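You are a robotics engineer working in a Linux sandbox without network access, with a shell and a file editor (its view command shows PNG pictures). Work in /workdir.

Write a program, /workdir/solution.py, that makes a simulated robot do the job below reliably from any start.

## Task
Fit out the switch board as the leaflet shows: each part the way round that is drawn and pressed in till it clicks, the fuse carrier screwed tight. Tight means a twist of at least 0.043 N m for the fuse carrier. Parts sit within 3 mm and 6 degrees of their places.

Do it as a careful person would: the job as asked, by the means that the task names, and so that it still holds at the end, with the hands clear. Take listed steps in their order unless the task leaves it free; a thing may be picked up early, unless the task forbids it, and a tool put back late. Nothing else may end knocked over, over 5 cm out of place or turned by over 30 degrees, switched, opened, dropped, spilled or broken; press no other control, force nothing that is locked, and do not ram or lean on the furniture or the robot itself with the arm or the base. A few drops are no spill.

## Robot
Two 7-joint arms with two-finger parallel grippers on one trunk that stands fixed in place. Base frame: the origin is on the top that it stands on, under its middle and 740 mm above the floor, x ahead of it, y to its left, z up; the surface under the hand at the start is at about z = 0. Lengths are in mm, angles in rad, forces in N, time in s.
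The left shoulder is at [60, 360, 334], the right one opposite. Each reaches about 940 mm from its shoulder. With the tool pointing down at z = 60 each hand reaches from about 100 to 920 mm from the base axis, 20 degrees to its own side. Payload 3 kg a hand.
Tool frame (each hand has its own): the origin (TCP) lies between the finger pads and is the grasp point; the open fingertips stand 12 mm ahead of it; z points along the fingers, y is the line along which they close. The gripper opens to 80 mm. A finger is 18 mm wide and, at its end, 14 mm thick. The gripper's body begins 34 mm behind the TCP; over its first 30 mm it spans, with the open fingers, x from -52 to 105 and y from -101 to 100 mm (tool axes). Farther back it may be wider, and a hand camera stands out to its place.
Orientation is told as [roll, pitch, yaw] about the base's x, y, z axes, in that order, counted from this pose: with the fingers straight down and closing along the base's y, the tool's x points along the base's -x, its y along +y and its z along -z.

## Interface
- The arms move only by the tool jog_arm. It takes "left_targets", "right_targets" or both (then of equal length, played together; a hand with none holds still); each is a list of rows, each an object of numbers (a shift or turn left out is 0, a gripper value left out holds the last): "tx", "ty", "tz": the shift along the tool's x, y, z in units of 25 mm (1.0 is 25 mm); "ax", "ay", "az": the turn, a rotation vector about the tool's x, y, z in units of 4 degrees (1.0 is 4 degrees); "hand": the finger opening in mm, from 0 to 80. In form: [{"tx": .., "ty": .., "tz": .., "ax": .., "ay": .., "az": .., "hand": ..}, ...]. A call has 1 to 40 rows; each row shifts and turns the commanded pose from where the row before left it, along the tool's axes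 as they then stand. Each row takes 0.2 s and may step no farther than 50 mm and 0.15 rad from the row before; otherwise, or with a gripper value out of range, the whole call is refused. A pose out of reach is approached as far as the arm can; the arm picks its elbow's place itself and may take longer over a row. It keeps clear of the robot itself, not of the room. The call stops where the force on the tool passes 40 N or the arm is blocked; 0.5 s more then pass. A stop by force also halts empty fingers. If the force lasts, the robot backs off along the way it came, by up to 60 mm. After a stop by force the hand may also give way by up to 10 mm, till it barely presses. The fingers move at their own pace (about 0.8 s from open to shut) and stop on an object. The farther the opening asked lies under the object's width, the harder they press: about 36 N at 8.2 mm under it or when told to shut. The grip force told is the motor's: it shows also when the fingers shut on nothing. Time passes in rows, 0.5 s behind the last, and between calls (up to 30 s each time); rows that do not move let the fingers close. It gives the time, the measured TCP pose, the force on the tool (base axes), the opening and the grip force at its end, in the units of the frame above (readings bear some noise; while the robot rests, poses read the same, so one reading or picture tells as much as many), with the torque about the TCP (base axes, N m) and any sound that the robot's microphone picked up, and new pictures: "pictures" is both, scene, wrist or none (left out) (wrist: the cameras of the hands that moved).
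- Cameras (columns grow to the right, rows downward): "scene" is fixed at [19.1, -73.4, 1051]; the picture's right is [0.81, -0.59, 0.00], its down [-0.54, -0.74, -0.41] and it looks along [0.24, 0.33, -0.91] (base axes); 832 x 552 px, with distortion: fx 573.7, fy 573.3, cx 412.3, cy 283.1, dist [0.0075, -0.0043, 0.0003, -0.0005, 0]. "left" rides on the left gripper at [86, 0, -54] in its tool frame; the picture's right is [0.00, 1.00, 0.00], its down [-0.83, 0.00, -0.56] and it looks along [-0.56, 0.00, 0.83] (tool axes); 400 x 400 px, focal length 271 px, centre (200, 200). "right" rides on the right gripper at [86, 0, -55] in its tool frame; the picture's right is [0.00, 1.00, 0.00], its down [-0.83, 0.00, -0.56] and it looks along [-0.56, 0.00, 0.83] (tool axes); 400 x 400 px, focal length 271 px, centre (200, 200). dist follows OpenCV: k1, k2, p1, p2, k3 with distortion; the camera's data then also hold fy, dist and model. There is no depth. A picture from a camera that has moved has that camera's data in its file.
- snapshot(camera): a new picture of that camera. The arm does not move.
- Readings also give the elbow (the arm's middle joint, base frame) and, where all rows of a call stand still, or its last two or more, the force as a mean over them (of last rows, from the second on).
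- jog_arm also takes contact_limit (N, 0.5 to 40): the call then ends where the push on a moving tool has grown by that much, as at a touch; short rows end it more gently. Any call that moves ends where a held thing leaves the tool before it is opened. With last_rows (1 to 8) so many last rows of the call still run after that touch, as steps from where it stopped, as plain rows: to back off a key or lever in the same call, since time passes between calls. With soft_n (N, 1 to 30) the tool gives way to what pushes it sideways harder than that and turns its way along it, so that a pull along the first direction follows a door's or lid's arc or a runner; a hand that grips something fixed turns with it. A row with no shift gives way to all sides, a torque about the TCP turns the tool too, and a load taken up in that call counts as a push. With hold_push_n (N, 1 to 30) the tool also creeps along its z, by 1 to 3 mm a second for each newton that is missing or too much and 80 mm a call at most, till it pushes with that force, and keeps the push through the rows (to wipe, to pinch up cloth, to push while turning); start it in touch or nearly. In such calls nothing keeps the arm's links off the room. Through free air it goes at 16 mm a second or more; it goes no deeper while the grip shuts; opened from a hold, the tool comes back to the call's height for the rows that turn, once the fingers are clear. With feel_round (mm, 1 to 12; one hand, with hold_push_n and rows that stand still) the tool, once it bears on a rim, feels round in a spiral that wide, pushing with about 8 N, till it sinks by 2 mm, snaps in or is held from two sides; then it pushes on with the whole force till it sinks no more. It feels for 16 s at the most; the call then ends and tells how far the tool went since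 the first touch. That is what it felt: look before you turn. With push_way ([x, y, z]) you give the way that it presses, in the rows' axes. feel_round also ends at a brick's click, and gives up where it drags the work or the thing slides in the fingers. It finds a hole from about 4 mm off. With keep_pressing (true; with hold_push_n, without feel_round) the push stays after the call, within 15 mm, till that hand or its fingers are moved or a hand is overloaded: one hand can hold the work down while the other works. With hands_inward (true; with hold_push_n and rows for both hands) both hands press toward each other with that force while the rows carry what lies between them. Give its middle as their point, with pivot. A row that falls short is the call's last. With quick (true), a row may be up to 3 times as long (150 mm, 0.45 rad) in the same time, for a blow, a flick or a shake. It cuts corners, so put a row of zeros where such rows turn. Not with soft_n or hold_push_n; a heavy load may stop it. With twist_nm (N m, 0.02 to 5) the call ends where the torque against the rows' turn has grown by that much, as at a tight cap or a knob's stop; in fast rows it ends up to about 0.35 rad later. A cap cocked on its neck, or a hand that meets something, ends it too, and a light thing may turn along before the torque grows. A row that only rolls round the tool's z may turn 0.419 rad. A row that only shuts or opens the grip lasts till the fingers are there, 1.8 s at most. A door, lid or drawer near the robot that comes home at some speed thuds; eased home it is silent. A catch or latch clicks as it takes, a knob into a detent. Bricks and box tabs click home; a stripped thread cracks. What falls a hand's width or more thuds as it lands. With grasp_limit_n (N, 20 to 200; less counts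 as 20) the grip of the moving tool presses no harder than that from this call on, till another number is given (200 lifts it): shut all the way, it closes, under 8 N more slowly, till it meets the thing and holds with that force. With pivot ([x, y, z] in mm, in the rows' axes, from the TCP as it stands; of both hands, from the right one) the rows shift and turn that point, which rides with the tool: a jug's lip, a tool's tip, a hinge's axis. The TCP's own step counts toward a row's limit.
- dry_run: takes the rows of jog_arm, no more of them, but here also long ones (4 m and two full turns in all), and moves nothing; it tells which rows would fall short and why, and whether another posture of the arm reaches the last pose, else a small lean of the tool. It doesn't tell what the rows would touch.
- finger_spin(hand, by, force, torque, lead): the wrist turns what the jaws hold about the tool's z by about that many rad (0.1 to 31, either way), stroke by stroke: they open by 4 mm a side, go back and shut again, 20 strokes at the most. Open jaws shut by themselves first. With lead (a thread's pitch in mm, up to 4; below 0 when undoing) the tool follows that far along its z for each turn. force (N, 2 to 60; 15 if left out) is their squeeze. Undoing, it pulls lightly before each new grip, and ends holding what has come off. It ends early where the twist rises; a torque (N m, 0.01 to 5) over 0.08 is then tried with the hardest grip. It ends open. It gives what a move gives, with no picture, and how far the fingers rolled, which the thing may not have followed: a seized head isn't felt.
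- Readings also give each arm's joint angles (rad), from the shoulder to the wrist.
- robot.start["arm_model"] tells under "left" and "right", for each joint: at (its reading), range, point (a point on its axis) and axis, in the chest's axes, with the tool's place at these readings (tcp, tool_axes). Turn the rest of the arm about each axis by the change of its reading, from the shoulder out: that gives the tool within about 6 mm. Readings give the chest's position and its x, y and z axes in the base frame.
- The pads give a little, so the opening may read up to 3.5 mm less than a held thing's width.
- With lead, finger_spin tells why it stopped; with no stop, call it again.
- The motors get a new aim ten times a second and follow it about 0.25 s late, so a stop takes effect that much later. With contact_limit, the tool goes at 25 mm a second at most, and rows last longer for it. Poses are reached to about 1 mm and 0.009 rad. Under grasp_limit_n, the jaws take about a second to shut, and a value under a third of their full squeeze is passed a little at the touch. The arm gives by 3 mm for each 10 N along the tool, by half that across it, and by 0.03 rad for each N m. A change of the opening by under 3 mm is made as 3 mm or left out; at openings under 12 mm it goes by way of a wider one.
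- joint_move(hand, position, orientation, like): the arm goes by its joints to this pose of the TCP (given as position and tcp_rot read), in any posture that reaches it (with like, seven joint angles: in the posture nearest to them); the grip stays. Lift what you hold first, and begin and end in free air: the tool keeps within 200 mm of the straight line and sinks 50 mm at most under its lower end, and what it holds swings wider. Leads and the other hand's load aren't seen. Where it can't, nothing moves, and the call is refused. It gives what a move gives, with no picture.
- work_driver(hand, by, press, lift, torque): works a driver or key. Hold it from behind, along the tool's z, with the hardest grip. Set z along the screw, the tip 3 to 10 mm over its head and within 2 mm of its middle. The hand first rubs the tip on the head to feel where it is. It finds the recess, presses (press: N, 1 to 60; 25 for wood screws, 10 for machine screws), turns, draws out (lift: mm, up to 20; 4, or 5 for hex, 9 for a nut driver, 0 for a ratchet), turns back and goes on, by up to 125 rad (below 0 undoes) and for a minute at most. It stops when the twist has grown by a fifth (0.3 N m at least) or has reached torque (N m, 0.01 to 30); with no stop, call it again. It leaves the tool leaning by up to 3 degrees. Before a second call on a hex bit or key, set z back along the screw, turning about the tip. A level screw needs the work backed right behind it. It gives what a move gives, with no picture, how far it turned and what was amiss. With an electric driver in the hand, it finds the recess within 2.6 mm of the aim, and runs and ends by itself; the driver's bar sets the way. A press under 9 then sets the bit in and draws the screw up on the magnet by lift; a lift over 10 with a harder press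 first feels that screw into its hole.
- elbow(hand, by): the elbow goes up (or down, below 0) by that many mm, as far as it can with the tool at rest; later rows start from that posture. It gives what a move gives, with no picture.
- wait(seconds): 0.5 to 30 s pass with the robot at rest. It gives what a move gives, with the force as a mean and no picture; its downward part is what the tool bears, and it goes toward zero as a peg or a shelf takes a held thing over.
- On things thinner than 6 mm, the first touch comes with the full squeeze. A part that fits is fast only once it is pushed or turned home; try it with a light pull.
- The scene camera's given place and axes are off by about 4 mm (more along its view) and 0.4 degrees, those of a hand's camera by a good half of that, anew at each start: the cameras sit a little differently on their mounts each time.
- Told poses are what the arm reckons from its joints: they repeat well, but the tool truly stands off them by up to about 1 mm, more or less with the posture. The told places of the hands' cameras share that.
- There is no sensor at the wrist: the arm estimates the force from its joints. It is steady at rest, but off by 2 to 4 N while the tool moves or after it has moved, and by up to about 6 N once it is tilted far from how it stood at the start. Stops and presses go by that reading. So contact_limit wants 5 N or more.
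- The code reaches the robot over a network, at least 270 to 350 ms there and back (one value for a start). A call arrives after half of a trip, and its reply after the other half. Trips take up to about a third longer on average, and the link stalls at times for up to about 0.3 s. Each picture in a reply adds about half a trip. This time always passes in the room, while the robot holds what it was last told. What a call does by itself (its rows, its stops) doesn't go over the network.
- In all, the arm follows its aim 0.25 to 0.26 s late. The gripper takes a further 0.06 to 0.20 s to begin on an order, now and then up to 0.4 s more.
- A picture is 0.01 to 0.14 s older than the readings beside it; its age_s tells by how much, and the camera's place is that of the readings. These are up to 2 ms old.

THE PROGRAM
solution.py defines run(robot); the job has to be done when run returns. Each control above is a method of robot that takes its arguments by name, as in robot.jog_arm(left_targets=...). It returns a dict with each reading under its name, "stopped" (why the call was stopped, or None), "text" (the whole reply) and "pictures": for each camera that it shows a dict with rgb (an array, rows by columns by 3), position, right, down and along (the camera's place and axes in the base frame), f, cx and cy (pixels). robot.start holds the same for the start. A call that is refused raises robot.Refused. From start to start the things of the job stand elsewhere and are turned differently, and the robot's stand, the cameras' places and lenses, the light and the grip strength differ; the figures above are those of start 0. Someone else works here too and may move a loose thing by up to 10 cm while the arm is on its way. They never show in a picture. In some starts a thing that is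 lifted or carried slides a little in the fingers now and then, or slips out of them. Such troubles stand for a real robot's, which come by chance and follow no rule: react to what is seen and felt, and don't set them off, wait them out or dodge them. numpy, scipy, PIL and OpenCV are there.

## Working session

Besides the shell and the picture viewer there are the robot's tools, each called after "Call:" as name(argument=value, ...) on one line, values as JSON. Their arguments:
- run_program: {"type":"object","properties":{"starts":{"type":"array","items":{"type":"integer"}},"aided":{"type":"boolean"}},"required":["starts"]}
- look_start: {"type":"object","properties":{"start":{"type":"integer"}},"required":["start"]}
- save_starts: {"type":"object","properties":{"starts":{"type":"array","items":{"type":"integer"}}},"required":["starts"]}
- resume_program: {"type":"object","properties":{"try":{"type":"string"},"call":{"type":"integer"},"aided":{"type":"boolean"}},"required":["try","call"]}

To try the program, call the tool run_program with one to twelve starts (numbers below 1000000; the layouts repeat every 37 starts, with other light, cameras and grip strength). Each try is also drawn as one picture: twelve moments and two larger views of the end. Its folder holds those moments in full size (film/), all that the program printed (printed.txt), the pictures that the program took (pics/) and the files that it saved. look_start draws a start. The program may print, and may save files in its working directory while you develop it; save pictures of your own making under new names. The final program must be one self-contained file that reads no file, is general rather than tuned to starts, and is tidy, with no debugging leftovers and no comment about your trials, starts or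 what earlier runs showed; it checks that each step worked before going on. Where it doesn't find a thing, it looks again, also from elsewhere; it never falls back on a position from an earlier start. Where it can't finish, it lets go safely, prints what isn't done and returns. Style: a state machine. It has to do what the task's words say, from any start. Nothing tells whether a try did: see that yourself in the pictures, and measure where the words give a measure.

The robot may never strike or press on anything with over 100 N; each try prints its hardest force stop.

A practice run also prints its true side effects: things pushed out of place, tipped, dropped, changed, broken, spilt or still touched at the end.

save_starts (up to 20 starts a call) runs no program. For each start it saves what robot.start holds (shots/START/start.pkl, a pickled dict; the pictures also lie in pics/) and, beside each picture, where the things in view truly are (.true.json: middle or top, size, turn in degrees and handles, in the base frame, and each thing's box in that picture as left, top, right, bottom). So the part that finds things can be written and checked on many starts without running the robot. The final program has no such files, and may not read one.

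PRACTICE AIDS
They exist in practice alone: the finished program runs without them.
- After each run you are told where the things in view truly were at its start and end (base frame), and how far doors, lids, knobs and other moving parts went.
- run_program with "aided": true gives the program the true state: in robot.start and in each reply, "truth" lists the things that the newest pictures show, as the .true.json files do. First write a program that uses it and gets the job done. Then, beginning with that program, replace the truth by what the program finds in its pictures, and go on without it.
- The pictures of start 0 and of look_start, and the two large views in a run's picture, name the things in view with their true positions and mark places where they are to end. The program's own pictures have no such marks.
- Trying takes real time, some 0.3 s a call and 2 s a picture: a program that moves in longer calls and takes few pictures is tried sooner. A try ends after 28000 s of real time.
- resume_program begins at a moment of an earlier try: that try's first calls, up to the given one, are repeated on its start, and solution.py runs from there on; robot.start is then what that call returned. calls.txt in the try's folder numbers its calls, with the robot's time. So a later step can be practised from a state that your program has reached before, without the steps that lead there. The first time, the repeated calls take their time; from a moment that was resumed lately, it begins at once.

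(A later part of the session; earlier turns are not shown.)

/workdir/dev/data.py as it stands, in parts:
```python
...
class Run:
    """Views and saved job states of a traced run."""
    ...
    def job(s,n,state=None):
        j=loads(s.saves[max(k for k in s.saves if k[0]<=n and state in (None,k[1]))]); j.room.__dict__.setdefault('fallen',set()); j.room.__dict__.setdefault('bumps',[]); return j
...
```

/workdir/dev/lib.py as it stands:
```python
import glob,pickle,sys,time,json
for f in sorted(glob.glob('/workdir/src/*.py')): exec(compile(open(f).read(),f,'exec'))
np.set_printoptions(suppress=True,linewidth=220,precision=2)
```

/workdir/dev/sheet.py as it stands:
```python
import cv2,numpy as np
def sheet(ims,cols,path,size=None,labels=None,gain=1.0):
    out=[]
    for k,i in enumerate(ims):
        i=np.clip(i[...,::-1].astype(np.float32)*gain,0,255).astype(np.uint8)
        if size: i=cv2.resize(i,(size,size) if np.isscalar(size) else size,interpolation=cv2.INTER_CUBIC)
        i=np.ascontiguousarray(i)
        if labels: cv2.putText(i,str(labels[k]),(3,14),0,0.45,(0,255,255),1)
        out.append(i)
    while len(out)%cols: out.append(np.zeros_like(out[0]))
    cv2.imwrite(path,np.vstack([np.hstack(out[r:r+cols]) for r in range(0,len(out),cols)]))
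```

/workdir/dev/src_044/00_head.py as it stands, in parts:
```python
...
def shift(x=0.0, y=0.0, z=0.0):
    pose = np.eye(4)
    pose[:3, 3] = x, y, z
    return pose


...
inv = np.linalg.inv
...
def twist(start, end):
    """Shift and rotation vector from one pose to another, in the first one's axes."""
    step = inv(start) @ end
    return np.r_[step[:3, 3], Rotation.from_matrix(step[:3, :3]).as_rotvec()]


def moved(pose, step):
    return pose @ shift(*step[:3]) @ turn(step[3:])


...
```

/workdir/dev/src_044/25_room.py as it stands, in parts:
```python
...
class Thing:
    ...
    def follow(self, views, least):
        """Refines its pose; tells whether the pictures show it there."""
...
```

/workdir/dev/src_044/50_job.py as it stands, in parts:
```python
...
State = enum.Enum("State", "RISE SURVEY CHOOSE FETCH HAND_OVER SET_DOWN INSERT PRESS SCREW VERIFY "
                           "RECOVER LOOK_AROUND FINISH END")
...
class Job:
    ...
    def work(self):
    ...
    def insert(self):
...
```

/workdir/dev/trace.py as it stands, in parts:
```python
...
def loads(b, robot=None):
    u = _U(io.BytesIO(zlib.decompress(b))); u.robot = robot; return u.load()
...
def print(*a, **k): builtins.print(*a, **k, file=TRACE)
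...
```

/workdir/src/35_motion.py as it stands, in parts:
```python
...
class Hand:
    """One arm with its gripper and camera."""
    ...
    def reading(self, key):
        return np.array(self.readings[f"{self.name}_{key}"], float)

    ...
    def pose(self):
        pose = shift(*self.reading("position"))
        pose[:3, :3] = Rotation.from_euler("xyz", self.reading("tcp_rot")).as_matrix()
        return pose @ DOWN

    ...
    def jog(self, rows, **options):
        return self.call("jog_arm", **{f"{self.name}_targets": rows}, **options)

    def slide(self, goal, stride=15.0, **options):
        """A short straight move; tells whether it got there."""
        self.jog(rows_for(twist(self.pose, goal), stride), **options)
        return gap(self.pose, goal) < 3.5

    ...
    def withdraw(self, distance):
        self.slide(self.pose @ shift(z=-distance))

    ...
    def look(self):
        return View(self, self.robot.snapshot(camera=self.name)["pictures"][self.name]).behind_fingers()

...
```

```bash
cd /workdir; cat runs/044_start31/printed.txt; cat runs/045_start31/printed.txt; cat > dev/t71.py <<'E'
import sys; sys.path.insert(0,'dev')
from data import *
for d in sorted(glob.glob('runs/048*')+glob.glob('runs/035*')+glob.glob('runs/034*')):
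    try: r=Run(d[5:])
    except Exception as e: print(d,e); continue
    F=[];W=[]
    for k in r.saves:
        if k[1]=='HAND_OVER':
            j=loads(r.saves[k]); h=j.holder
            if h.load.kind!='fuse carrier': F.append(float(h.reading('gripper_force'))); W.append(h.opening)
    print(d,np.array(F),np.array(W))
r=Run('048_start158')
for n,name in ((302,'left'),(560,'right')):
    j=r.job(n,'RECOVER'); h=[h for h in j.hands if h.name==name][0]
    print([l for l in h.readings['text'].splitlines() if l.startswith(name)])
E
python3 dev/t71.py
```

```text
SET_DOWN: the white switch slipped out of the fingers
SET_DOWN: something lies where the back box was to go
INSERT: the board is not where it was
INSERT: the grid plate did not enter its seat
HAND_OVER: the white switch slipped out of the fingers
FETCH: the white switch is not where it was
END #759 1793s fitted 13 cpu 433
runs/034_start53 [38.5 39.  38.9 39.  39.1 38.7 38.5 39.5 38.8] [40. 40. 40. 40. 40. 40. 40. 40. 40.]
runs/034_start91 [43.7 43.5 44.2 43.8 43.6 44.3 44.4 43.8] [40. 40. 40. 40. 40. 40. 40. 40.]
runs/034_start93 [41.1 41.4 40.7 40.4 40.8 40.5 41.1 40.8 41.1] [40. 40. 40. 40. 40. 40. 40. 40. 40.]
runs/034_start94 [29.9 29.7 30.  29.8 29.9 29.9 30.2 30.5] [40. 40. 40. 40. 40. 40. 40. 40.]
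runs/034_start95 [34.8 35.  34.7 35.2 34.9 34.8 35.  34.9] [40. 40. 40. 40. 40. 40. 40. 40.]
runs/034_start97 [33.5 32.9 32.8 33.  33.1 33.5 33.  32.8 33.2] [40. 40. 40. 40. 40. 40. 40. 40. 40.]
runs/035_start111 [43.4 43.1 43.2 42.6 43.3 43.2 43.7 43.2] [40. 40. 40. 40. 40. 40. 40. 40.]
runs/035_start114 [30.6 31.  31.3 30.8 30.9 31.5 30.8 31.6] [40.2 40.2 40.2 40.2 40.2 40.2 40.2 40.2]
runs/035_start117 [29.8 30.2 30.4 29.6 30.2 30.  29.8 30. ] [40. 40. 40. 40. 40. 40. 40. 40.]
runs/035_start120 [33.5 34.2 34.1 33.8 33.8 34.1 34.1 34. ] [40. 40. 40. 40. 40. 40. 40. 40.]
runs/035_start126 [37.1 37.3 36.8 37.2 36.8 36.4 37.4] [40. 40. 40. 40. 40. 40. 40.]
runs/035_start98 [34.8 35.2 35.1 34.7 35.2 35.  35.2 34.9 34.9] [40. 40. 40. 40. 40. 40. 40. 40. 40.]
runs/048_start149 [30.8 31.5 31.  31.2 30.4 31.4 31.  30.7] [40. 40. 40. 40. 40. 40. 40. 40.]
runs/048_start152 [41.1 41.  40.8 40.8 41.3 40.9 41.1 40.9] [40. 40. 40. 40. 40. 40. 40. 40.]
runs/048_start155 [36.1 36.3 35.7 36.3 36.2 35.9 36.1 36. ] [40. 40. 40. 40. 40. 40. 40. 40.]
runs/048_start158 [34.1 35.4 34.9 35.6 35.1 35.  35.2 35.3] [39.7 40.  40.  40.  40.  40.  40.  40. ]
runs/048_start159 [38.8 38.7 38.8 38.6 38.9 38.8 38.8 39.2] [40. 40. 40. 40. 40. 40. 40. 40.]
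runs/048_start160 [32.7 32.9 32.6 32.8 33.  33.3 32.6 33.2] [40. 40. 40. 40. 40. 40. 40. 40.]
runs/048_start161 [28.1 27.8 28.2 28.6 28.  27.9 27.8 28.5 27.4] [39.9 39.9 39.9 39.9 40.3 39.9 39.9 39.9 39.9]
runs/048_start162 [37.  37.5 36.8 36.5 37.  36.9 37.1 36.7] [40. 40. 40. 40. 40. 40. 40. 40.]
runs/048_start166 [40.9 41.  41.  40.4 41.7 40.8 40.8 41. ] [40. 40. 40. 40. 40. 40. 40. 40.]
runs/048_start170 [34.  34.4 33.3 34.3 34.  34.2 33.3 34. ] [40. 40. 40. 40. 40. 40. 40. 40.]
runs/048_start68 [36.1 35.7 36.2 36.1 36.3 36.  35.6 36.4] [40.  40.  40.  40.1 40.  40.  40.  40. ]
runs/048_start72 [32.6 33.2 33.  33.  32.3 32.5 32.8 32.9] [40.1 40.1 40.1 40.1 40.1 40.1 40.1 40.1]
['left_position: [284.4, -134.1, 14.5]', 'left_tcp_rot: [-0.003, -0.005, 0.611]', 'left_force: [2.0, 1.5, 0.3]', 'left_mean force: [0.93, 0.99, 0.58]', 'left_wrist_torque: [-0.06, 0.19, -0.14]', 'left_gripper_width: 49.6', 'left_gripper_force: 0.1', 'left_joint angles: [1.414, 0.602, -0.229, 2.19, 0.34, 0.379, 1.518]', 'left_elbow: [116.9, 120.9, 549.1]', "left joints allow a turn about the tool's z of: [6.109, -0.873]"]
['right_position: [218.8, 316.7, 15.7]', 'right_tcp_rot: [-0.003, -0.002, 2.845]', 'right_force: [0.1, -0.6, -1.9]', 'right_mean force: [0.14, -0.69, -1.88]', 'right_wrist_torque: [0.09, 0.08, -0.15]', 'right_gripper_width: 49.9', 'right_gripper_force: 0.1', 'right_joint angles: [0.71, 1.141, 0.803, 1.492, -0.953, 0.927, -1.026]', 'right_elbow: [257.0, -112.0, 412.9]', "right joints allow a turn about the tool's z of: [0.698, -0.524]"]
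```

```bash
cd /workdir; cat dev/mk.py; ls dev/h*.py; cat dev/h4.py; cat dev/hdrop.py; cat src/10_parts.py | sed -n 1,167p
```

```text
"""mk.py [stop=STATE,n] [resume=run,call,STATE] [hook=file]"""
import sys,glob,pickle,base64
a=dict(x.split('=') for x in sys.argv[1:])
s=''.join(open(f).read() for f in sorted(glob.glob('/workdir/src/*.py')))+open('/workdir/dev/trace.py').read()
stop=a.get('stop'); s+='STOP = %r\n'%((stop.split(',')[0],int(stop.split(',')[1])) if stop else None,)
res=None
if 'resume' in a:
    run,n,st=a['resume'].split(','); saves=pickle.load(open(glob.glob(f'/workdir/runs/{run}*/log.pkl')[0],'rb'))[1]
    res=(int(n),st,base64.b64encode(saves[int(n),st]).decode())
s+='RESUME = %r\nHOOK = None\n'%(res,)
if 'hook' in a: s+=open(a['hook']).read()
open('/workdir/solution.py','w').write(s); compile(s,'solution.py','exec')
dev/h1.py
dev/h10.py
dev/h2.py
dev/h3.py
dev/h4.py
dev/h5.py
dev/h6.py
dev/h7.py
dev/h8.py
dev/h9.py
dev/hdrop.py
dev/hpile.py
def HOOK(job,R):
    first=[STEPS[i] for i in (0,9,11,5,12)]; STEPS[:]=first+[s for s in STEPS if s not in first]
    Planner.preparation=lambda s: NO_WAY
    job.work()
def HOOK(job,R):
    """fault injection: lets go of the load now and then"""
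    global PATIENCE
    PATIENCE=8
    rng=np.random.default_rng(int(abs(R.start['pictures']['scene']['position'][0])*1000))
    swing,fetch=Hand.swing,Job.fetch; count=[0]
    def drop(h):
        count[0]+=1
        print('INJECT #%d'%R.n,h.load.kind,'at',h.pose[:3,3].round(),R.state)
        h.jog([{'hand':min(h.opening+14,80.)}]); h.jog([{},{}]); h.jog([{'hand':0.}]); h.check_load()
    def _swing(h,joints,pose=None,halvings=2):
        if h.load is not None and halvings==2 and job.setbacks<2 and h.partner.load is None and rng.random()<P_LEG*(1+2*(R.state=='INSERT')):
            swing(h,h.joints+(joints-h.joints)*rng.uniform(0.3,1),None,2); drop(h)
        return swing(h,joints,pose,halvings)
    def _fetch(self):
        out=fetch(self)
        if self.holder and job.setbacks<2 and rng.random()<P_LIFT: drop(self.holder)
        return out
    Hand.swing,Job.fetch=_swing,_fetch
    job.work()
P_LEG,P_LIFT=0.09,0.08
# ----------------------------------------------------------------------------
# Shapes of the parts. A part's z points out of the board, its y the way of the
# plate's arrow. The origin lies in the face on which the part comes to rest.
# ----------------------------------------------------------------------------

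def prism(outline, z0, z1):
    return np.array([(x, y, z) for z in (z0, z1) for x, y in outline], float)


def block(width, length, z0, z1, x=0.0, y=0.0):
    corners = itertools.product((x - width / 2, x + width / 2), (y - length / 2, y + length / 2))
    return prism(list(corners), z0, z1)


def disc(diameter, z0, z1, x=0.0, y=0.0, sides=16):
    angles = np.arange(sides) * 2 * np.pi / sides
    return prism(np.c_[x + diameter / 2 * np.cos(angles), y + diameter / 2 * np.sin(angles)], z0, z1)


class Shape:
    """A union of coloured convex solids, with points sampled along its edges."""

    def __init__(self, solids, spacing=2.0):
        self.solids = solids
        self.colours = np.array([colour for _, colour in solids] + ["table"])
        self.corners = np.vstack([points for points, _ in solids])
        self.low, self.high = self.corners.min(0), self.corners.max(0)
        self.middle = (self.low + self.high) / 2
        hulls = [ConvexHull(points) for points, _ in solids]
        large = [(solid, hull.volume) for solid, hull in zip(solids, hulls) if hull.volume > 2500]
        self.bulk = np.array([point for (points, _), _ in large for point in points])
        self.telltales = {paint: 0.12 * volume ** (2 / 3) for (_, paint), volume in large}
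        planes = [np.unique(hull.equations.round(5) + 0.0, axis=0) for hull in hulls]
        self.first = np.cumsum([0] + [len(p) for p in planes[:-1]])
        self.planes = np.vstack(planes)
        self.owner = np.repeat(np.arange(len(solids)), [len(p) for p in planes])
        self.edges = self.sample_edges(hulls, spacing)

    def sample_edges(self, hulls, spacing):
        """Rows of point, tangent and the two faces' normals; seams are left out."""
        rows, covered = [], 0.5
        for hull in hulls:
            for i, j in np.ndindex(hull.neighbors.shape):
                n1, n2 = hull.equations[[i, hull.neighbors[i, j]], :3]
                a, b = hull.points[np.delete(hull.simplices[i], j)]
                if i < hull.neighbors[i, j] and n1 @ n2 < 0.9999 and norm(b - a) > 0.3:
                    count, covered = divmod(covered + norm(b - a) / spacing, 1)
                    rows += [np.r_[a + (b - a) * (k + 0.5) / count, unit(b - a), n1, n2] for k in range(int(count))]
        rows = np.array(rows).reshape(-1, 4, 3)
        point, _, n1, n2 = rows.transpose(1, 0, 2)
        own = self.colour_at(point - 0.02 * (n1 + n2))
        beside = [self.colour_at(point + 0.02 * way) for way in (n1 - n2, n2 - n1)]
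        return rows[(beside[0] != own) & (beside[1] != own)]

    def colour_at(self, points):
        depth = np.maximum.reduceat(points @ self.planes[:, :3].T + self.planes[:, 3], self.first, axis=1)
        return self.colours[np.where(depth.min(1) < 0, depth.argmin(1), -1)]

    def cast(self, eye, rays):
        """How many ray lengths from the eye each ray meets the shape, and the colour and normal there."""
        rate = rays @ self.planes[:, :3].T
        rate[abs(rate) < 1e-9] = 1e-9
        reach = -(self.planes[:, :3] @ eye + self.planes[:, 3]) / rate
        entries = np.where(rate < 0, reach, 0)
        enter = np.maximum.reduceat(entries, self.first, axis=1)
        leave = np.minimum.reduceat(np.where(rate > 0, reach, np.inf), self.first, axis=1)
        enter[enter >= leave] = np.inf
        nearest, solid = enter.min(1), enter.argmin(1)
        face = np.where(self.owner == solid[:, None], entries, -1).argmax(1)
        return nearest, self.colours[np.where(np.isfinite(nearest), solid, -1)], self.planes[face, :3]


PITCH, ROW, SLOT = 23.4, 37.0, 40.4
FLANGE, FLANGE_LENGTH = 10.0, 46.0
BODY, BODY_LENGTH = 22.0, 40.0
PLATE_SIZE, PLATE_THICK, RIM = (184.0, 160.0), 8.0, 8.0
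BOX_HEIGHT, WALL = 50.0, 12.0
DECK = BOX_HEIGHT + PLATE_THICK
PRINT = 0.1


def module(units, colour, *details):
    width = units * PITCH - 3.4
    body = np.vstack([block(width, BODY_LENGTH, 3 - BODY, 0.4), block(width - 4, BODY_LENGTH - 4, -BODY, 3 - BODY)])
    return Shape([(body, "dark"), (block(units * PITCH - 0.9, FLANGE_LENGTH - 0.6, 0.4, FLANGE), colour), *details])


def switch(colour, mark):
    wedge = np.vstack([block(18, 20, FLANGE, FLANGE + 1, y=10), [(-9, 20, FLANGE + 4), (9, 20, FLANGE + 4)]])
    return module(1, colour, (wedge, colour), (block(18, 20, FLANGE, FLANGE + 1, y=-10), colour),
                  (block(13, 7, FLANGE + 1, FLANGE + 1 + PRINT, y=-13), mark))


def dot(diameter, x, y):
    return disc(diameter, FLANGE, FLANGE + PRINT, x, y, sides=12), "dark"


def label(width, length, y, colour):
    return block(width, length, FLANGE, FLANGE + PRINT, y=y), colour


def walls(width, length, thick, z0, z1):
    return ([block(width, thick, z0, z1, y=s * (length - thick) / 2) for s in (-1, 1)]
            + [block(thick, length - 2 * thick, z0, z1, x=s * (width - thick) / 2) for s in (-1, 1)])


def back_box():
    lower, upper = walls(*PLATE_SIZE, WALL, 6, BOX_HEIGHT - 3), walls(*PLATE_SIZE, WALL - 2, 6, BOX_HEIGHT)
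    solids = [block(*PLATE_SIZE, 0, 6)] + [np.vstack(pair) for pair in zip(lower, upper)]
    return Shape([(solid, "wood") for solid in solids], spacing=5.0)


def grid_plate():
    width, length = PLATE_SIZE
    slot, rib, z0 = SLOT, 3.0, -PLATE_THICK
    side = width / 2 - 3 * PITCH + rib / 2
    border = length / 2 - ROW - slot / 2
    bars = [block(width, 2 * ROW - slot, z0, 0)]
    for s in (-1, 1):
        bars.append(block(width, border, z0, 0, y=s * (length - border) / 2))
        bars += [block(side, slot, z0, 0, x=e * (width - side) / 2, y=s * ROW) for e in (-1, 1)]
        bars += [block(rib, slot, z0, 0, x=s * k * PITCH, y=s * ROW) for k in (-2, -1, 0, 1)]
    arrow = [prism([(-9, -2), (9, -2), (0, 7)], 0, PRINT), block(6.4, 5, 0, PRINT, y=-4.5)]
    rim = walls(width - 2 * WALL - 1, length - 2 * WALL - 1, 4, z0 - RIM, z0)
    return Shape([(bar, "grey") for bar in rim + bars] + [(part, "red") for part in arrow], spacing=4.0)


SHAPES = {
    "back box": back_box(),
    "grid plate": grid_plate(),
    "white switch": switch("white", "red"),
    "red switch": switch("red", "white"),
    "pilot lamp": module(1, "white", (block(13, 28, FLANGE, FLANGE + 2), "green")),
    "fuse holder": module(1, "dark", dot(6, 0, 0), label(14, 5, -17, "yellow")),
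    "charging port": module(1, "blue", label(13, 4, 8, "dark"), label(13, 4, -8, "dark")),
    "socket": module(2, "white", dot(7.5, 0, 11), dot(5.5, -9.5, -11), dot(5.5, 9.5, -11)),
    "fan regulator": module(2, "white", (np.vstack([disc(6, FLANGE, FLANGE + 8), [(0, 0, FLANGE + 11)]]), "steel"),
                            *[dot(1.6 + 0.66 * k, 18 * np.cos((215 - 50 * k) * DEG), 18 * np.sin((215 - 50 * k) * DEG))
                              for k in range(6)]),
    "fuse carrier": Shape([(disc(5, -20, -15), "steel"), (disc(5, -5, 0), "steel"), (disc(15.8, 0, 15), "orange")]),
    "knob": Shape([(disc(27.2, 0, 15, sides=20), "dark")]),
    "fuse stand": Shape([(block(40, 40, 0, 24), "tan"), (disc(6, 24, 24 + PRINT), "dark")]),
}


OPEN, FINGERTIP = 80.0, 12.0


def finger_solids(opening):
    """The pads, tips and flaring shanks of both fingers, in the tool frame."""
    tip = block(19, 15, -11, FINGERTIP, y=opening / 2 + 7)
    shank = np.vstack([block(19, 6, -11, -10, y=opening / 2 + 12), block(23, 26, -34, -25, y=opening / 2 + 14)])
    return [points * (1, side, 1) for points in (tip, shank) for side in (-1, 1)]


def finger_pads():
    """The dark pads of the open fingers, without the edges of their grooved faces."""
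    pads = Shape([(block(17.4, 9.5, -5.3, 9.7, y=side * (OPEN + 9.5) / 2), "dark") for side in (-1, 1)]
                 + [(block(17, 1, -6, -5.3, y=side * (OPEN / 2 + 8.6)), "white") for side in (-1, 1)], spacing=0.7)
    _, y, z = pads.edges[:, 0].T
    pads.edges = pads.edges[(abs(y) > OPEN / 2 + 3) & (z > -5.4) & ((z > -5.2) | (abs(y) < OPEN / 2 + 8.3))]
    return pads


PADS = finger_pads()
```

```bash
cd /workdir; for d in runs/048_* runs/045_start31; do echo "== $d slips $(grep -c 'slipped out' $d/trace.txt) stops $(grep -c 'passed its limit' $d/trace.txt)"; grep -A1 "HAND_OVER [a-z]" $d/trace.txt | grep " grip " | sed -E 's/.*grip \[[^]]*\] //' | tr -s ' ' | tr '\n' ';'; echo; done
```

```text
== runs/048_start149 slips 2 stops 0
[-1.28 -0.07 0.8 ] [ 0.17 0.86 -0.1 ];[-0.86 0.09 0.58] [ 0.11 1.06 -0.04];[-1.45 0.23 0.71] [ 0.07 0.81 -0.08];[ 1.06 0.01 -0.31] [0. 2.06 0.02];[-0.67 0. 0.55] [ 0.2 1.22 -0.04];[-1.12 0.21 0.35] [ 0.06 1.2 -0.12];[-0.31 -0.41 -0.09] [ 0.01 -0.04 0.09];[-0.87 0.11 0.15] [ 0.01 1.23 -0.06];[-1.17 0.1 1.63] [-0. -0.54 0.07];
== runs/048_start152 slips 0 stops 0
[-0.41 0.19 0.15] [-0.08 1.11 -0.04];[ 0.3 0.14 -0.28] [-0.13 0.93 0.02];[-0.66 0.18 0.5 ] [-0.05 2.19 -0.03];[ 0.18 0.16 -0.22] [ 0.03 1.19 -0.06];[-0.91 -0.01 0.66] [-0.07 1.95 -0.03];[-0.21 0.23 -0.57] [-0.1 0.46 -0.05];[-1.72 -0.23 0.96] [ 0. 0.24 -0.03];[-0.84 -0.02 0.87] [ 0.02 1.91 -0.04];[-2. -0.29 1.38] [-0. 0.03 -0.16];
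== runs/048_start155 slips 0 stops 0
[-0.19 -0.01 -0.05] [ 0.26 1.98 -0.1 ];[-0.73 -0.04 0.3 ] [ 0.38 2.2 -0.17];[-1.15 0.02 0.2 ] [ 0.17 1.53 -0.06];[-0.4 0.07 0.2 ] [ 0.12 2.04 -0.04];[-0.42 0.02 0.36] [ 0.17 2.05 -0.11];[-0.36 0.06 0.03] [-0.05 2.18 -0. ];[-1.52 0.01 0.18] [-0.03 0.12 -0.06];[-0.8 0.09 0.67] [ 0.19 1.55 -0.14];[-1.39 -0.26 1.54] [-0. 0.22 -0.11];
== runs/048_start158 slips 2 stops 2
[ 0.4 -0.1 0.24] [-0.04 1.74 0.06];[-0.44 0.19 -0.24] [-0.04 0.74 0.02];[0.76 0.05 0.62] [ 0.11 1.99 -0.04];[ 0.07 0.21 -0.14] [-0.13 1.65 0.02];[-0.67 -0.01 0.43] [-0.03 1.37 -0.03];[-1.12 0.07 0.29] [-0.05 2.17 -0.06];[-0.92 0.28 0.51] [ 0.05 0.12 -0.1 ];[-0.49 -0.04 -0.14] [ 0.07 0.8 -0.06];[-1.15 -0.09 1.35] [ 0. -0.38 -0.04];
== runs/048_start159 slips 0 stops 0
[-0.64 0.05 0.11] [ 0.3 1.83 -0.17];[-0.08 0.01 0.25] [ 0.08 1.72 -0. ];[ 0.37 0.1 -0.1 ] [ 0.16 1.62 -0.08];[-0.27 0.03 -0.07] [ 0.12 1.85 -0.18];[-0.99 -0.03 0.34] [ 0.16 2.48 -0.03];[-0.24 0.14 -0.16] [ 0.2 1.88 -0.12];[-0.97 -0. -0.2 ] [ 0.07 0.35 -0.04];[-0.86 -0.09 0.13] [-0.01 1.01 0.03];[-0.93 -0.22 1.27] [-0. 0.21 -0.1 ];
== runs/048_start160 slips 0 stops 0
[ 0.75 0.11 -0.07] [ 0.15 1.71 -0.13];[-0.26 0.34 -0.11] [-0.15 1.65 -0.08];[ 0.03 0.11 -0.26] [-0.01 2.16 0.01];[ 0.03 -0.26 0.22] [0.01 1.75 0.08];[ 0.1 0.07 -0.16] [ 0.06 1.88 -0.05];[ 0.53 0.13 -0.01] [-0.02 1.6 -0.01];[-0.44 0.42 0.84] [-0.03 0.12 -0.22];[ 0.16 0.28 -0.02] [ 0.09 2.16 -0.27];[ 0.04 -0.02 0.34] [-0. 0.01 0.04];
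== runs/048_start161 slips 1 stops 0
[-1.14 0.05 0.2 ] [-0.19 4.18 0.08];[-0.81 0.19 -0.53] [-0.28 2.39 0.11];[-0.26 0.16 0.41] [-0.07 1.68 0.03];[-0.47 0.29 -0.04] [ 0.25 2.08 -0.19];[-0.89 0.06 0.2 ] [-0.04 1.53 0.02];[ 0.31 -0.01 -0.06] [0.03 2.14 0.01];[-1.86 0.07 0.48] [ 0.14 -0.04 -0.12];[-0.23 0.14 -0.04] [-0.15 1.28 0.04];[-1.06 -0.14 1.37] [ 0. -0.46 -0.18];
== runs/048_start162 slips 0 stops 0
[0.02 0.15 0.55] [-0.13 2. 0.01];[ 0.7 -0.11 -0.45] [ 0.13 2.28 -0.09];[ 0.42 -0.06 0.04] [-0.42 1.82 0.16];[-0.09 0.15 -0.27] [-0.11 1.98 0.01];[ 0.02 -0.06 -0.22] [0.01 2.56 0.02];[ 0.95 0.05 -0.59] [0.06 2.11 0.01];[-0.45 0.07 -0.05] [-0.27 0.24 -0.03];[-0.34 -0.09 -0.12] [-0.3 0.14 0.16];[-0.14 0.12 0.3 ] [0. 0.35 0.1 ];
== runs/048_start166 slips 2 stops 1
[-1.03 0.03 0.58] [ 0.02 1.99 -0.02];[-0.12 0.17 -0.35] [ 0.14 2.44 -0.11];[ 0.01 -0.04 0.06] [-0.16 2.95 0.16];[ 0.52 -0.24 -0.66] [0.01 2.6 0.16];[-0.36 -0.13 0.47] [-0.38 1.15 0.13];[-0.15 -0.01 -0.37] [-0.19 1.63 0.1 ];[-0.99 -0.03 0.46] [ 0.23 -0.07 -0.07];[-0.26 -0.12 -0.19] [ 0.09 1.11 -0.07];[-1.06 -0.05 0.57] [ 0. 0.78 -0.07];
== runs/048_start170 slips 0 stops 0
[-0.13 -0.24 0.38] [-0.17 1.66 0.15];[ 0.13 -0.12 0.08] [ 0.27 2.48 -0.04];[ 1.07 -0.12 0.3 ] [-0.11 1.97 0.15];[-0.24 0.06 -0.51] [ 0.03 1.69 -0.03];[-0.18 -0.14 -0.03] [0.07 1.78 0.09];[-0.04 -0.03 0.19] [ 0.02 1.72 -0.03];[-0.24 -0.38 0.57] [0.03 0.18 0.19];[-0.43 -0.1 0.34] [-0.16 1.42 -0.01];[-1.33 0.23 0.82] [-0. 0.53 -0.03];
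== runs/048_start68 slips 2 stops 0
[ 0.39 0.19 -0.75] [ 0.45 2.98 -0.34];[ 0.67 0.21 -0.42] [ 0.09 2.94 -0.1 ];[ 0.79 0.22 -0.89] [ 0.26 2.55 -0.28];[-0.07 0.21 -0.32] [ 0.08 2.69 -0.14];[ 0.49 -0.02 -0.16] [-0.06 2.27 -0.06];[ 0.66 -0. -1.06] [0.19 2.85 0.01];[-0.46 0.27 0.04] [ 0.18 -0.12 -0.29];[ 0.24 0.13 -0.32] [-0.05 1.98 -0.11];[-0.53 0.1 0.13] [ 0. 0.48 -0.04];
== runs/048_start72 slips 0 stops 0
[ 0.33 0.22 -0.55] [ 0.11 2.2 -0.03];[ 0.94 -0.09 -0.75] [0.02 2.7 0.05];[ 0.48 0.06 -0.3 ] [-0.27 2.56 0.09];[ 0.69 0.11 -0.57] [-0.2 1.75 0.14];[ 1.26 -0.11 0.1 ] [-0.07 1.57 0.1 ];[ 0.51 0.2 -0.24] [ 0.05 2.41 -0.01];[-0.52 0.28 0.05] [-0.16 0.92 -0.16];[-0.44 0.28 -0.18] [-0.18 1.88 0.02];[0.48 0.33 0.04] [-0.01 0.73 0.04];
== runs/045_start31 slips 2 stops 0
[ 1.02 -0.06 0.15] [-0.5 2.63 0.33];[ 0.02 -0.28 0.23] [0.08 2.64 0.06];[-0.3 -0.1 0.03] [0.03 2.31 0.14];[ 0.81 -0.12 -0.03] [-0.26 2.32 0.1 ];[-0.02 -0.16 -0.14] [0.02 2.4 0.03];[-1.42 -0.36 0.76] [ 0.02 -0.66 0.12];[-0.09 -0.1 0.35] [-0.04 1.65 0.04];[-0.51 -0.4 0.94] [-0.01 0.15 -0.11];
```

```bash
cd /workdir
cat > dev/h11.py <<'E'
def HOOK(job,R):
    close=Hand.close_on; rng=np.random.default_rng(1); tally=collections.Counter()
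    class Done(BaseException): pass
    def _close(h,thing,width,slack=4.0):
        if job.way.purpose is not State.HAND_OVER: return close(h,thing,width,slack)
        grip=job.way.grip; goal=thing.pose@inv(grip); last=np.zeros(6)
        for i in range(280):
            if i%20==19:
                h.slide(goal@shift(z=-23)); thing.follow([h.look()],0.3); goal=thing.pose@inv(grip); h.slide(goal,5.0)
            p=rng.uniform(-1,1,6)*(1.2,1.0,0.8,0.003,0.003,0.008); h.slide(moved(goal,p))
            m='ABAC'[i%4]; before=h.pose; t=R.clock
            if m=='A': r=h.jog([{'hand':0.}])
            if m=='B': r=h.jog([{'hand':0.}],grasp_limit_n=20)
            if m=='C': r=h.jog([{'hand':float(w)} for w in (44,41,38,35,0)])
            tally[m]+=1
            if r['stopped'] or i<8: print('   TRIAL',i,m,p-last,twist(before,h.pose),h.opening,h.reading('gripper_force'),h.reading('force'),'%.1f'%(R.clock-t),r['stopped'])
            if r['stopped']: tally[m+'!']+=1
            last=p; h.jog([{'hand':54.}],grasp_limit_n=200)
        print('TALLY',dict(tally)); builtins.print(dict(tally)); h.withdraw(60); raise Done
    Hand.close_on=_close
    try: job.work()
    except Done: pass
E
python3 dev/mk.py hook=dev/h11.py
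```

```text
(no output)
```

Call:
run_program(starts=[158,166,152,159,68,162], aided=true)

```text
start 158: the program ran to its end; ended at 948 s after 330 calls; force stops 0; side effects: none; picture: runs/049_start158/film.png
truly, at the start (base frame, mm): wooden back box middle [420.0, 131.0, 25.0], turned 177.0 degrees; grid plate middle [402.0, 392.0, 8.0], turned 75.0 degrees; white switch middle [363.0, -30.0, 11.0], turned -16.0 degrees; white switch middle [297.0, -159.0, 11.0], turned 127.0 degrees; white switch middle [262.0, 57.0, 11.0], turned -73.0 degrees; white switch middle [489.0, -21.0, 11.0], turned 103.0 degrees; fan regulator middle [173.0, 104.0, 22.0], turned 159.0 degrees; socket module middle [524.0, -251.0, 16.0], turned 60.0 degrees; red switch middle [192.0, -4.0, 11.0], turned -22.0 degrees; pilot lamp middle [416.0, -178.0, 11.0], turned -167.0 degrees; fuse holder middle [211.0, 319.0, 11.0], turned -17.0 degrees; charging port middle [489.0, -91.0, 11.0], turned 164.0 degrees; fuse carrier middle [200.0, 254.0, 8.0], turned 156.0 degrees; regulator knob middle [263.0, 192.0, 8.0], turned 22.0 degrees; leaflet middle [641.0, 117.0, 133.0], turned -93.0 degrees; key chart middle [587.0, -510.0, 133.0], turned -90.0 degrees
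truly, at the end (base frame, mm): wooden back box middle [410.0, 100.0, 25.0], turned -180.0 degrees; grid plate middle [402.0, 392.0, 8.0], turned 75.0 degrees; white switch middle [363.0, -30.0, 11.0], turned -16.0 degrees; white switch middle [297.0, -159.0, 11.0], turned 127.0 degrees; white switch middle [262.0, 57.0, 11.0], turned -73.0 degrees; white switch middle [489.0, -21.0, 11.0], turned 103.0 degrees; fan regulator middle [173.0, 104.0, 22.0], turned 159.0 degrees; socket module middle [524.0, -251.0, 16.0], turned 60.0 degrees; red switch middle [192.0, -4.0, 11.0], turned -22.0 degrees; pilot lamp middle [416.0, -178.0, 11.0], turned -167.0 degrees; fuse holder middle [211.0, 319.0, 11.0], turned -17.0 degrees; charging port middle [489.0, -91.0, 11.0], turned 164.0 degrees; fuse carrier middle [200.0, 254.0, 8.0], turned 156.0 degrees; regulator knob middle [263.0, 192.0, 8.0], turned 22.0 degrees; network card middle [329.0, 694.0, 36.0], turned 180.0 degrees; drive middle [382.0, 595.0, 58.0], turned -180.0 degrees
END #330 948s fitted 0 cpu 317

start 166: the program ran to its end; ended at 1716 s after 1002 calls; force stops 13, the hardest at 236 N; side effects: none; picture: runs/049_start166/film.png
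truly, at the start (base frame, mm): wooden back box middle [354.0, 451.0, 25.0], turned -90.0 degrees; grid plate middle [391.0, 677.0, 8.0], turned -85.0 degrees; white switch middle [479.0, 383.0, 11.0], turned -179.0 degrees; white switch middle [310.0, 213.0, 11.0], turned 54.0 degrees; white switch middle [396.0, 177.0, 11.0], turned -19.0 degrees; white switch middle [466.0, 309.0, 11.0], turned 104.0 degrees; fan regulator middle [515.0, 79.0, 22.0], turned 158.0 degrees; socket module middle [487.0, 178.0, 16.0], turned 96.0 degrees; red switch middle [219.0, 246.0, 11.0], turned 52.0 degrees; pilot lamp middle [250.0, 82.0, 11.0], turned -164.0 degrees; fuse holder middle [315.0, 299.0, 11.0], turned -107.0 degrees; charging port middle [317.0, 130.0, 11.0], turned 136.0 degrees; fuse carrier middle [186.0, 612.0, 8.0], turned -176.0 degrees; regulator knob middle [201.0, 673.0, 8.0], turned -145.0 degrees; key chart middle [587.0, -210.0, 133.0], turned -90.0 degrees; leaflet middle [637.0, 438.0, 133.0], turned -93.0 degrees
truly, at the end (base frame, mm): wooden back box middle [370.0, 171.0, 25.0], turned -90.0 degrees; grid plate middle [370.0, 171.0, 50.0], turned 90.0 degrees; white switch middle [519.0, 373.0, 11.0], turned -148.0 degrees; white switch middle [419.0, 10.0, 11.0], turned 22.0 degrees; white switch middle [200.0, 150.0, 11.0], turned 101.0 degrees; white switch middle [466.0, 309.0, 11.0], turned 104.0 degrees; fan regulator middle [515.0, 79.0, 22.0], turned 158.0 degrees; socket module middle [487.0, 178.0, 16.0], turned 96.0 degrees; red switch middle [219.0, 246.0, 11.0], turned 52.0 degrees; pilot lamp middle [250.0, 82.0, 11.0], turned -164.0 degrees; fuse holder middle [315.0, 299.0, 11.0], turned -107.0 degrees; charging port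 middle [428.0, -71.0, 11.0], turned 136.0 degrees; leaflet middle [644.0, 438.0, 133.0], turned -92.0 degrees; key cap middle [356.0, 5.0, 7.0], turned -113.0 degrees; key cap middle [303.0, 6.0, 7.0], turned 158.0 degrees; key cap middle [249.0, 4.0, 7.0], turned -78.0 degrees
{'A': 140, 'B': 70, 'C': 70, 'C!': 4, 'A!': 8, 'B!': 1}
END #1002 1715s fitted 1 cpu 153

start 152: the program ran to its end; ended at 1454 s after 975 calls; force stops 10, the hardest at 177 N; side effects: none; picture: runs/049_start152/film.png
truly, at the start (base frame, mm): wooden back box middle [345.0, 261.0, 25.0], turned -96.0 degrees; grid plate middle [434.0, 494.0, 8.0], turned 78.0 degrees; white switch middle [200.0, -175.0, 11.0], turned 153.0 degrees; white switch middle [405.0, -112.0, 11.0], turned -67.0 degrees; white switch middle [111.0, 57.0, 11.0], turned 42.0 degrees; white switch middle [451.0, -25.0, 11.0], turned -131.0 degrees; fan regulator middle [198.0, 81.0, 22.0], turned -144.0 degrees; socket module middle [494.0, 129.0, 16.0], turned -161.0 degrees; red switch middle [179.0, 281.0, 11.0], turned -64.0 degrees; pilot lamp middle [297.0, 112.0, 11.0], turned -94.0 degrees; fuse holder middle [179.0, 343.0, 11.0], turned -94.0 degrees; charging port middle [320.0, -66.0, 11.0], turned 94.0 degrees; fuse carrier middle [284.0, 417.0, 8.0], turned 12.0 degrees; regulator knob middle [169.0, 473.0, 8.0], turned 102.0 degrees; leaflet middle [644.0, 232.0, 133.0], turned -89.0 degrees; drive middle [382.0, 695.0, 58.0], turned -180.0 degrees
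truly, at the end (base frame, mm): wooden back box middle [459.0, 269.0, 25.0], turned -90.0 degrees; grid plate middle [459.0, 269.0, 50.0], turned -90.0 degrees; white switch middle [200.0, -175.0, 11.0], turned 153.0 degrees; white switch middle [405.0, -112.0, 11.0], turned -67.0 degrees; white switch middle [111.0, 57.0, 11.0], turned 42.0 degrees; white switch middle [478.0, -3.0, 11.0], turned -136.0 degrees; fan regulator middle [198.0, 81.0, 22.0], turned -144.0 degrees; socket module middle [471.0, 91.0, 16.0], turned -160.0 degrees; red switch middle [179.0, 281.0, 11.0], turned -64.0 degrees; pilot lamp middle [297.0, 112.0, 11.0], turned -94.0 degrees; fuse holder middle [179.0, 343.0, 11.0], turned -94.0 degrees; charging port middle [320.0, -66.0, 11.0], turned 94.0 degrees; fuse carrier middle [284.0, 417.0, 8.0], turned 12.0 degrees; regulator knob middle [169.0, 473.0, 8.0], turned 102.0 degrees; key cap middle [356.0, -195.0, 7.0], turned -113.0 degrees; key cap middle [303.0, -194.0, 7.0], turned 158.0 degrees
{'A': 140, 'B': 70, 'C': 70, 'A!': 8, 'B!': 1, 'C!': 1}
END #975 1454s fitted 1 cpu 104

start 159: the program ran to its end; ended at 1663 s after 991 calls; force stops 3, the hardest at 3358 N; side effects: sb switch3 on the floor; picture: runs/049_start159/film.png
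truly, at the start (base frame, mm): wooden back box middle [283.0, 92.0, 25.0], turned -105.0 degrees; grid plate middle [347.0, 318.0, 8.0], turned 173.0 degrees; white switch middle [117.0, -29.0, 11.0], turned -43.0 degrees; white switch middle [219.0, -80.0, 11.0], turned -61.0 degrees; white switch middle [267.0, -185.0, 11.0], turned -1.0 degrees; white switch middle [276.0, -265.0, 11.0], turned -108.0 degrees; fan regulator middle [474.0, -287.0, 22.0], turned 42.0 degrees; socket module middle [401.0, -83.0, 16.0], turned -54.0 degrees; red switch middle [455.0, 84.0, 11.0], turned -69.0 degrees; pilot lamp middle [173.0, -170.0, 11.0], turned 35.0 degrees; fuse holder middle [67.0, -189.0, 11.0], turned -110.0 degrees; charging port middle [313.0, -117.0, 11.0], turned -108.0 degrees; fuse carrier middle [85.0, 37.0, 8.0], turned 132.0 degrees; regulator knob middle [65.0, 208.0, 8.0], turned -163.0 degrees; leaflet middle [592.0, 80.0, 133.0], turned -90.0 degrees; key cap middle [306.0, -345.0, 7.0], turned -113.0 degrees
truly, at the end (base frame, mm): wooden back box middle [283.0, 92.0, 25.0], turned -105.0 degrees; grid plate middle [283.0, 92.0, 50.0], turned -105.0 degrees; white switch middle [219.0, -80.0, 11.0], turned -61.0 degrees; white switch middle [429.0, -314.0, 16.0], turned -117.0 degrees; fan regulator middle [474.0, -286.0, 22.0], turned 42.0 degrees; red switch middle [455.0, 84.0, 11.0], turned -69.0 degrees; pilot lamp middle [173.0, -170.0, 11.0], turned 35.0 degrees; fuse holder middle [67.0, -189.0, 11.0], turned -110.0 degrees; charging port middle [313.0, -117.0, 11.0], turned -108.0 degrees; fuse carrier middle [388.0, -313.0, 8.0], turned -133.0 degrees; regulator knob middle [65.0, 208.0, 8.0], turned -163.0 degrees; key cap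 middle [254.0, -344.0, 7.0], turned 158.0 degrees; key cap middle [306.0, -345.0, 7.0], turned -113.0 degrees; key cap middle [199.0, -346.0, 7.0], turned -78.0 degrees; key cap middle [252.0, -398.0, 7.0], turned -170.0 degrees; key cap middle [310.0, -400.0, 7.0], turned 166.0 degrees
{'A': 140, 'B': 70, 'C': 70, 'A!': 2, 'B!': 1}
END #991 1663s fitted 1 cpu 59

start 68: the program ran to its end; ended at 1499 s after 971 calls; force stops 4, the hardest at 135 N; side effects: none; picture: runs/049_start68/film.png
truly, at the start (base frame, mm): wooden back box middle [358.0, 230.0, 25.0], turned -90.0 degrees; grid plate middle [411.0, 461.0, 8.0], turned -115.0 degrees; white switch middle [490.0, 223.0, 11.0], turned -124.0 degrees; white switch middle [117.0, 200.0, 11.0], turned 135.0 degrees; white switch middle [184.0, 144.0, 11.0], turned 166.0 degrees; white switch middle [385.0, 43.0, 11.0], turned -136.0 degrees; fan regulator middle [274.0, -109.0, 22.0], turned 91.0 degrees; socket module middle [460.0, 0.0, 16.0], turned -165.0 degrees; red switch middle [199.0, -92.0, 11.0], turned 95.0 degrees; pilot lamp middle [175.0, -24.0, 11.0], turned 47.0 degrees; fuse holder middle [285.0, 55.0, 11.0], turned -78.0 degrees; charging port middle [367.0, -77.0, 11.0], turned -58.0 degrees; fuse carrier middle [228.0, 218.0, 8.0], turned -84.0 degrees; regulator knob middle [244.0, 371.0, 8.0], turned 51.0 degrees; drive middle [382.0, 695.0, 58.0], turned -180.0 degrees; power module middle [329.0, 695.0, 30.0], turned -180.0 degrees
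truly, at the end (base frame, mm): wooden back box middle [389.0, 141.0, 25.0], turned -45.0 degrees; grid plate middle [389.0, 141.0, 50.0], turned 135.0 degrees; white switch middle [117.0, 200.0, 11.0], turned 135.0 degrees; white switch middle [184.0, 144.0, 11.0], turned 166.0 degrees; white switch middle [506.0, -105.0, 11.0], turned -162.0 degrees; fan regulator middle [274.0, -109.0, 22.0], turned 91.0 degrees; socket module middle [460.0, 0.0, 16.0], turned -165.0 degrees; red switch middle [199.0, -92.0, 11.0], turned 95.0 degrees; pilot lamp middle [175.0, -24.0, 11.0], turned 47.0 degrees; fuse holder middle [285.0, 55.0, 11.0], turned -78.0 degrees; charging port middle [367.0, -77.0, 11.0], turned -58.0 degrees; key cap middle [356.0, -195.0, 7.0], turned -113.0 degrees; key cap middle [360.0, -250.0, 7.0], turned 166.0 degrees; key cap middle [303.0, -194.0, 7.0], turned 158.0 degrees; key cap middle [302.0, -248.0, 7.0], turned -170.0 degrees; key cap middle [357.0, -304.0, 7.0], turned -107.0 degrees
{'A': 140, 'B': 70, 'C': 70, 'B!': 1, 'A!': 1, 'C!': 2}
END #971 1499s fitted 1 cpu 127

start 162: the program ran to its end; ended at 1358 s after 955 calls; force stops 18, the hardest at 126 N; side effects: none; picture: runs/049_start162/film.png
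truly, at the start (base frame, mm): wooden back box middle [287.0, 70.0, 25.0], turned -180.0 degrees; grid plate middle [348.0, 280.0, 8.0], turned -97.0 degrees; white switch middle [439.0, 78.0, 11.0], turned 15.0 degrees; white switch middle [448.0, -217.0, 11.0], turned -39.0 degrees; white switch middle [221.0, -76.0, 11.0], turned 14.0 degrees; white switch middle [305.0, -64.0, 11.0], turned -25.0 degrees; fan regulator middle [448.0, -84.0, 22.0], turned 107.0 degrees; socket module middle [379.0, -97.0, 16.0], turned -84.0 degrees; red switch middle [234.0, -247.0, 11.0], turned -53.0 degrees; pilot lamp middle [94.0, -169.0, 11.0], turned 43.0 degrees; fuse holder middle [446.0, -281.0, 11.0], turned 77.0 degrees; charging port middle [295.0, -132.0, 11.0], turned 78.0 degrees; fuse carrier middle [224.0, 193.0, 8.0], turned 174.0 degrees; regulator knob middle [137.0, 145.0, 8.0], turned 11.0 degrees; leaflet middle [593.0, 101.0, 133.0], turned -89.0 degrees; key chart middle [537.0, -560.0, 133.0], turned -90.0 degrees
truly, at the end (base frame, mm): wooden back box middle [287.0, 71.0, 25.0], turned 180.0 degrees; grid plate middle [287.0, 71.0, 50.0], turned 180.0 degrees; white switch middle [317.0, 322.0, 11.0], turned -28.0 degrees; white switch middle [448.0, -217.0, 11.0], turned -39.0 degrees; white switch middle [221.0, -76.0, 11.0], turned 14.0 degrees; white switch middle [305.0, -64.0, 11.0], turned -25.0 degrees; fan regulator middle [448.0, -84.0, 22.0], turned 107.0 degrees; pilot lamp middle [94.0, -169.0, 11.0], turned 43.0 degrees; fuse holder middle [446.0, -281.0, 11.0], turned 77.0 degrees; fuse carrier middle [224.0, 193.0, 8.0], turned 174.0 degrees; regulator knob middle [137.0, 145.0, 8.0], turned 11.0 degrees; fuse stand middle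 [213.0, 335.0, 12.0], turned -90.0 degrees; drive middle [332.0, 545.0, 58.0], turned -180.0 degrees; power module middle [279.0, 545.0, 30.0], turned -180.0 degrees; wireless adaptor middle [226.0, 545.0, 28.0], turned -90.0 degrees; coin cell middle [173.0, 545.0, 18.0], turned -90.0 degrees
{'A': 140, 'B': 70, 'C': 70, 'A!': 12, 'B!': 3, 'C!': 3}
END #955 1357s fitted 1 cpu 46
```

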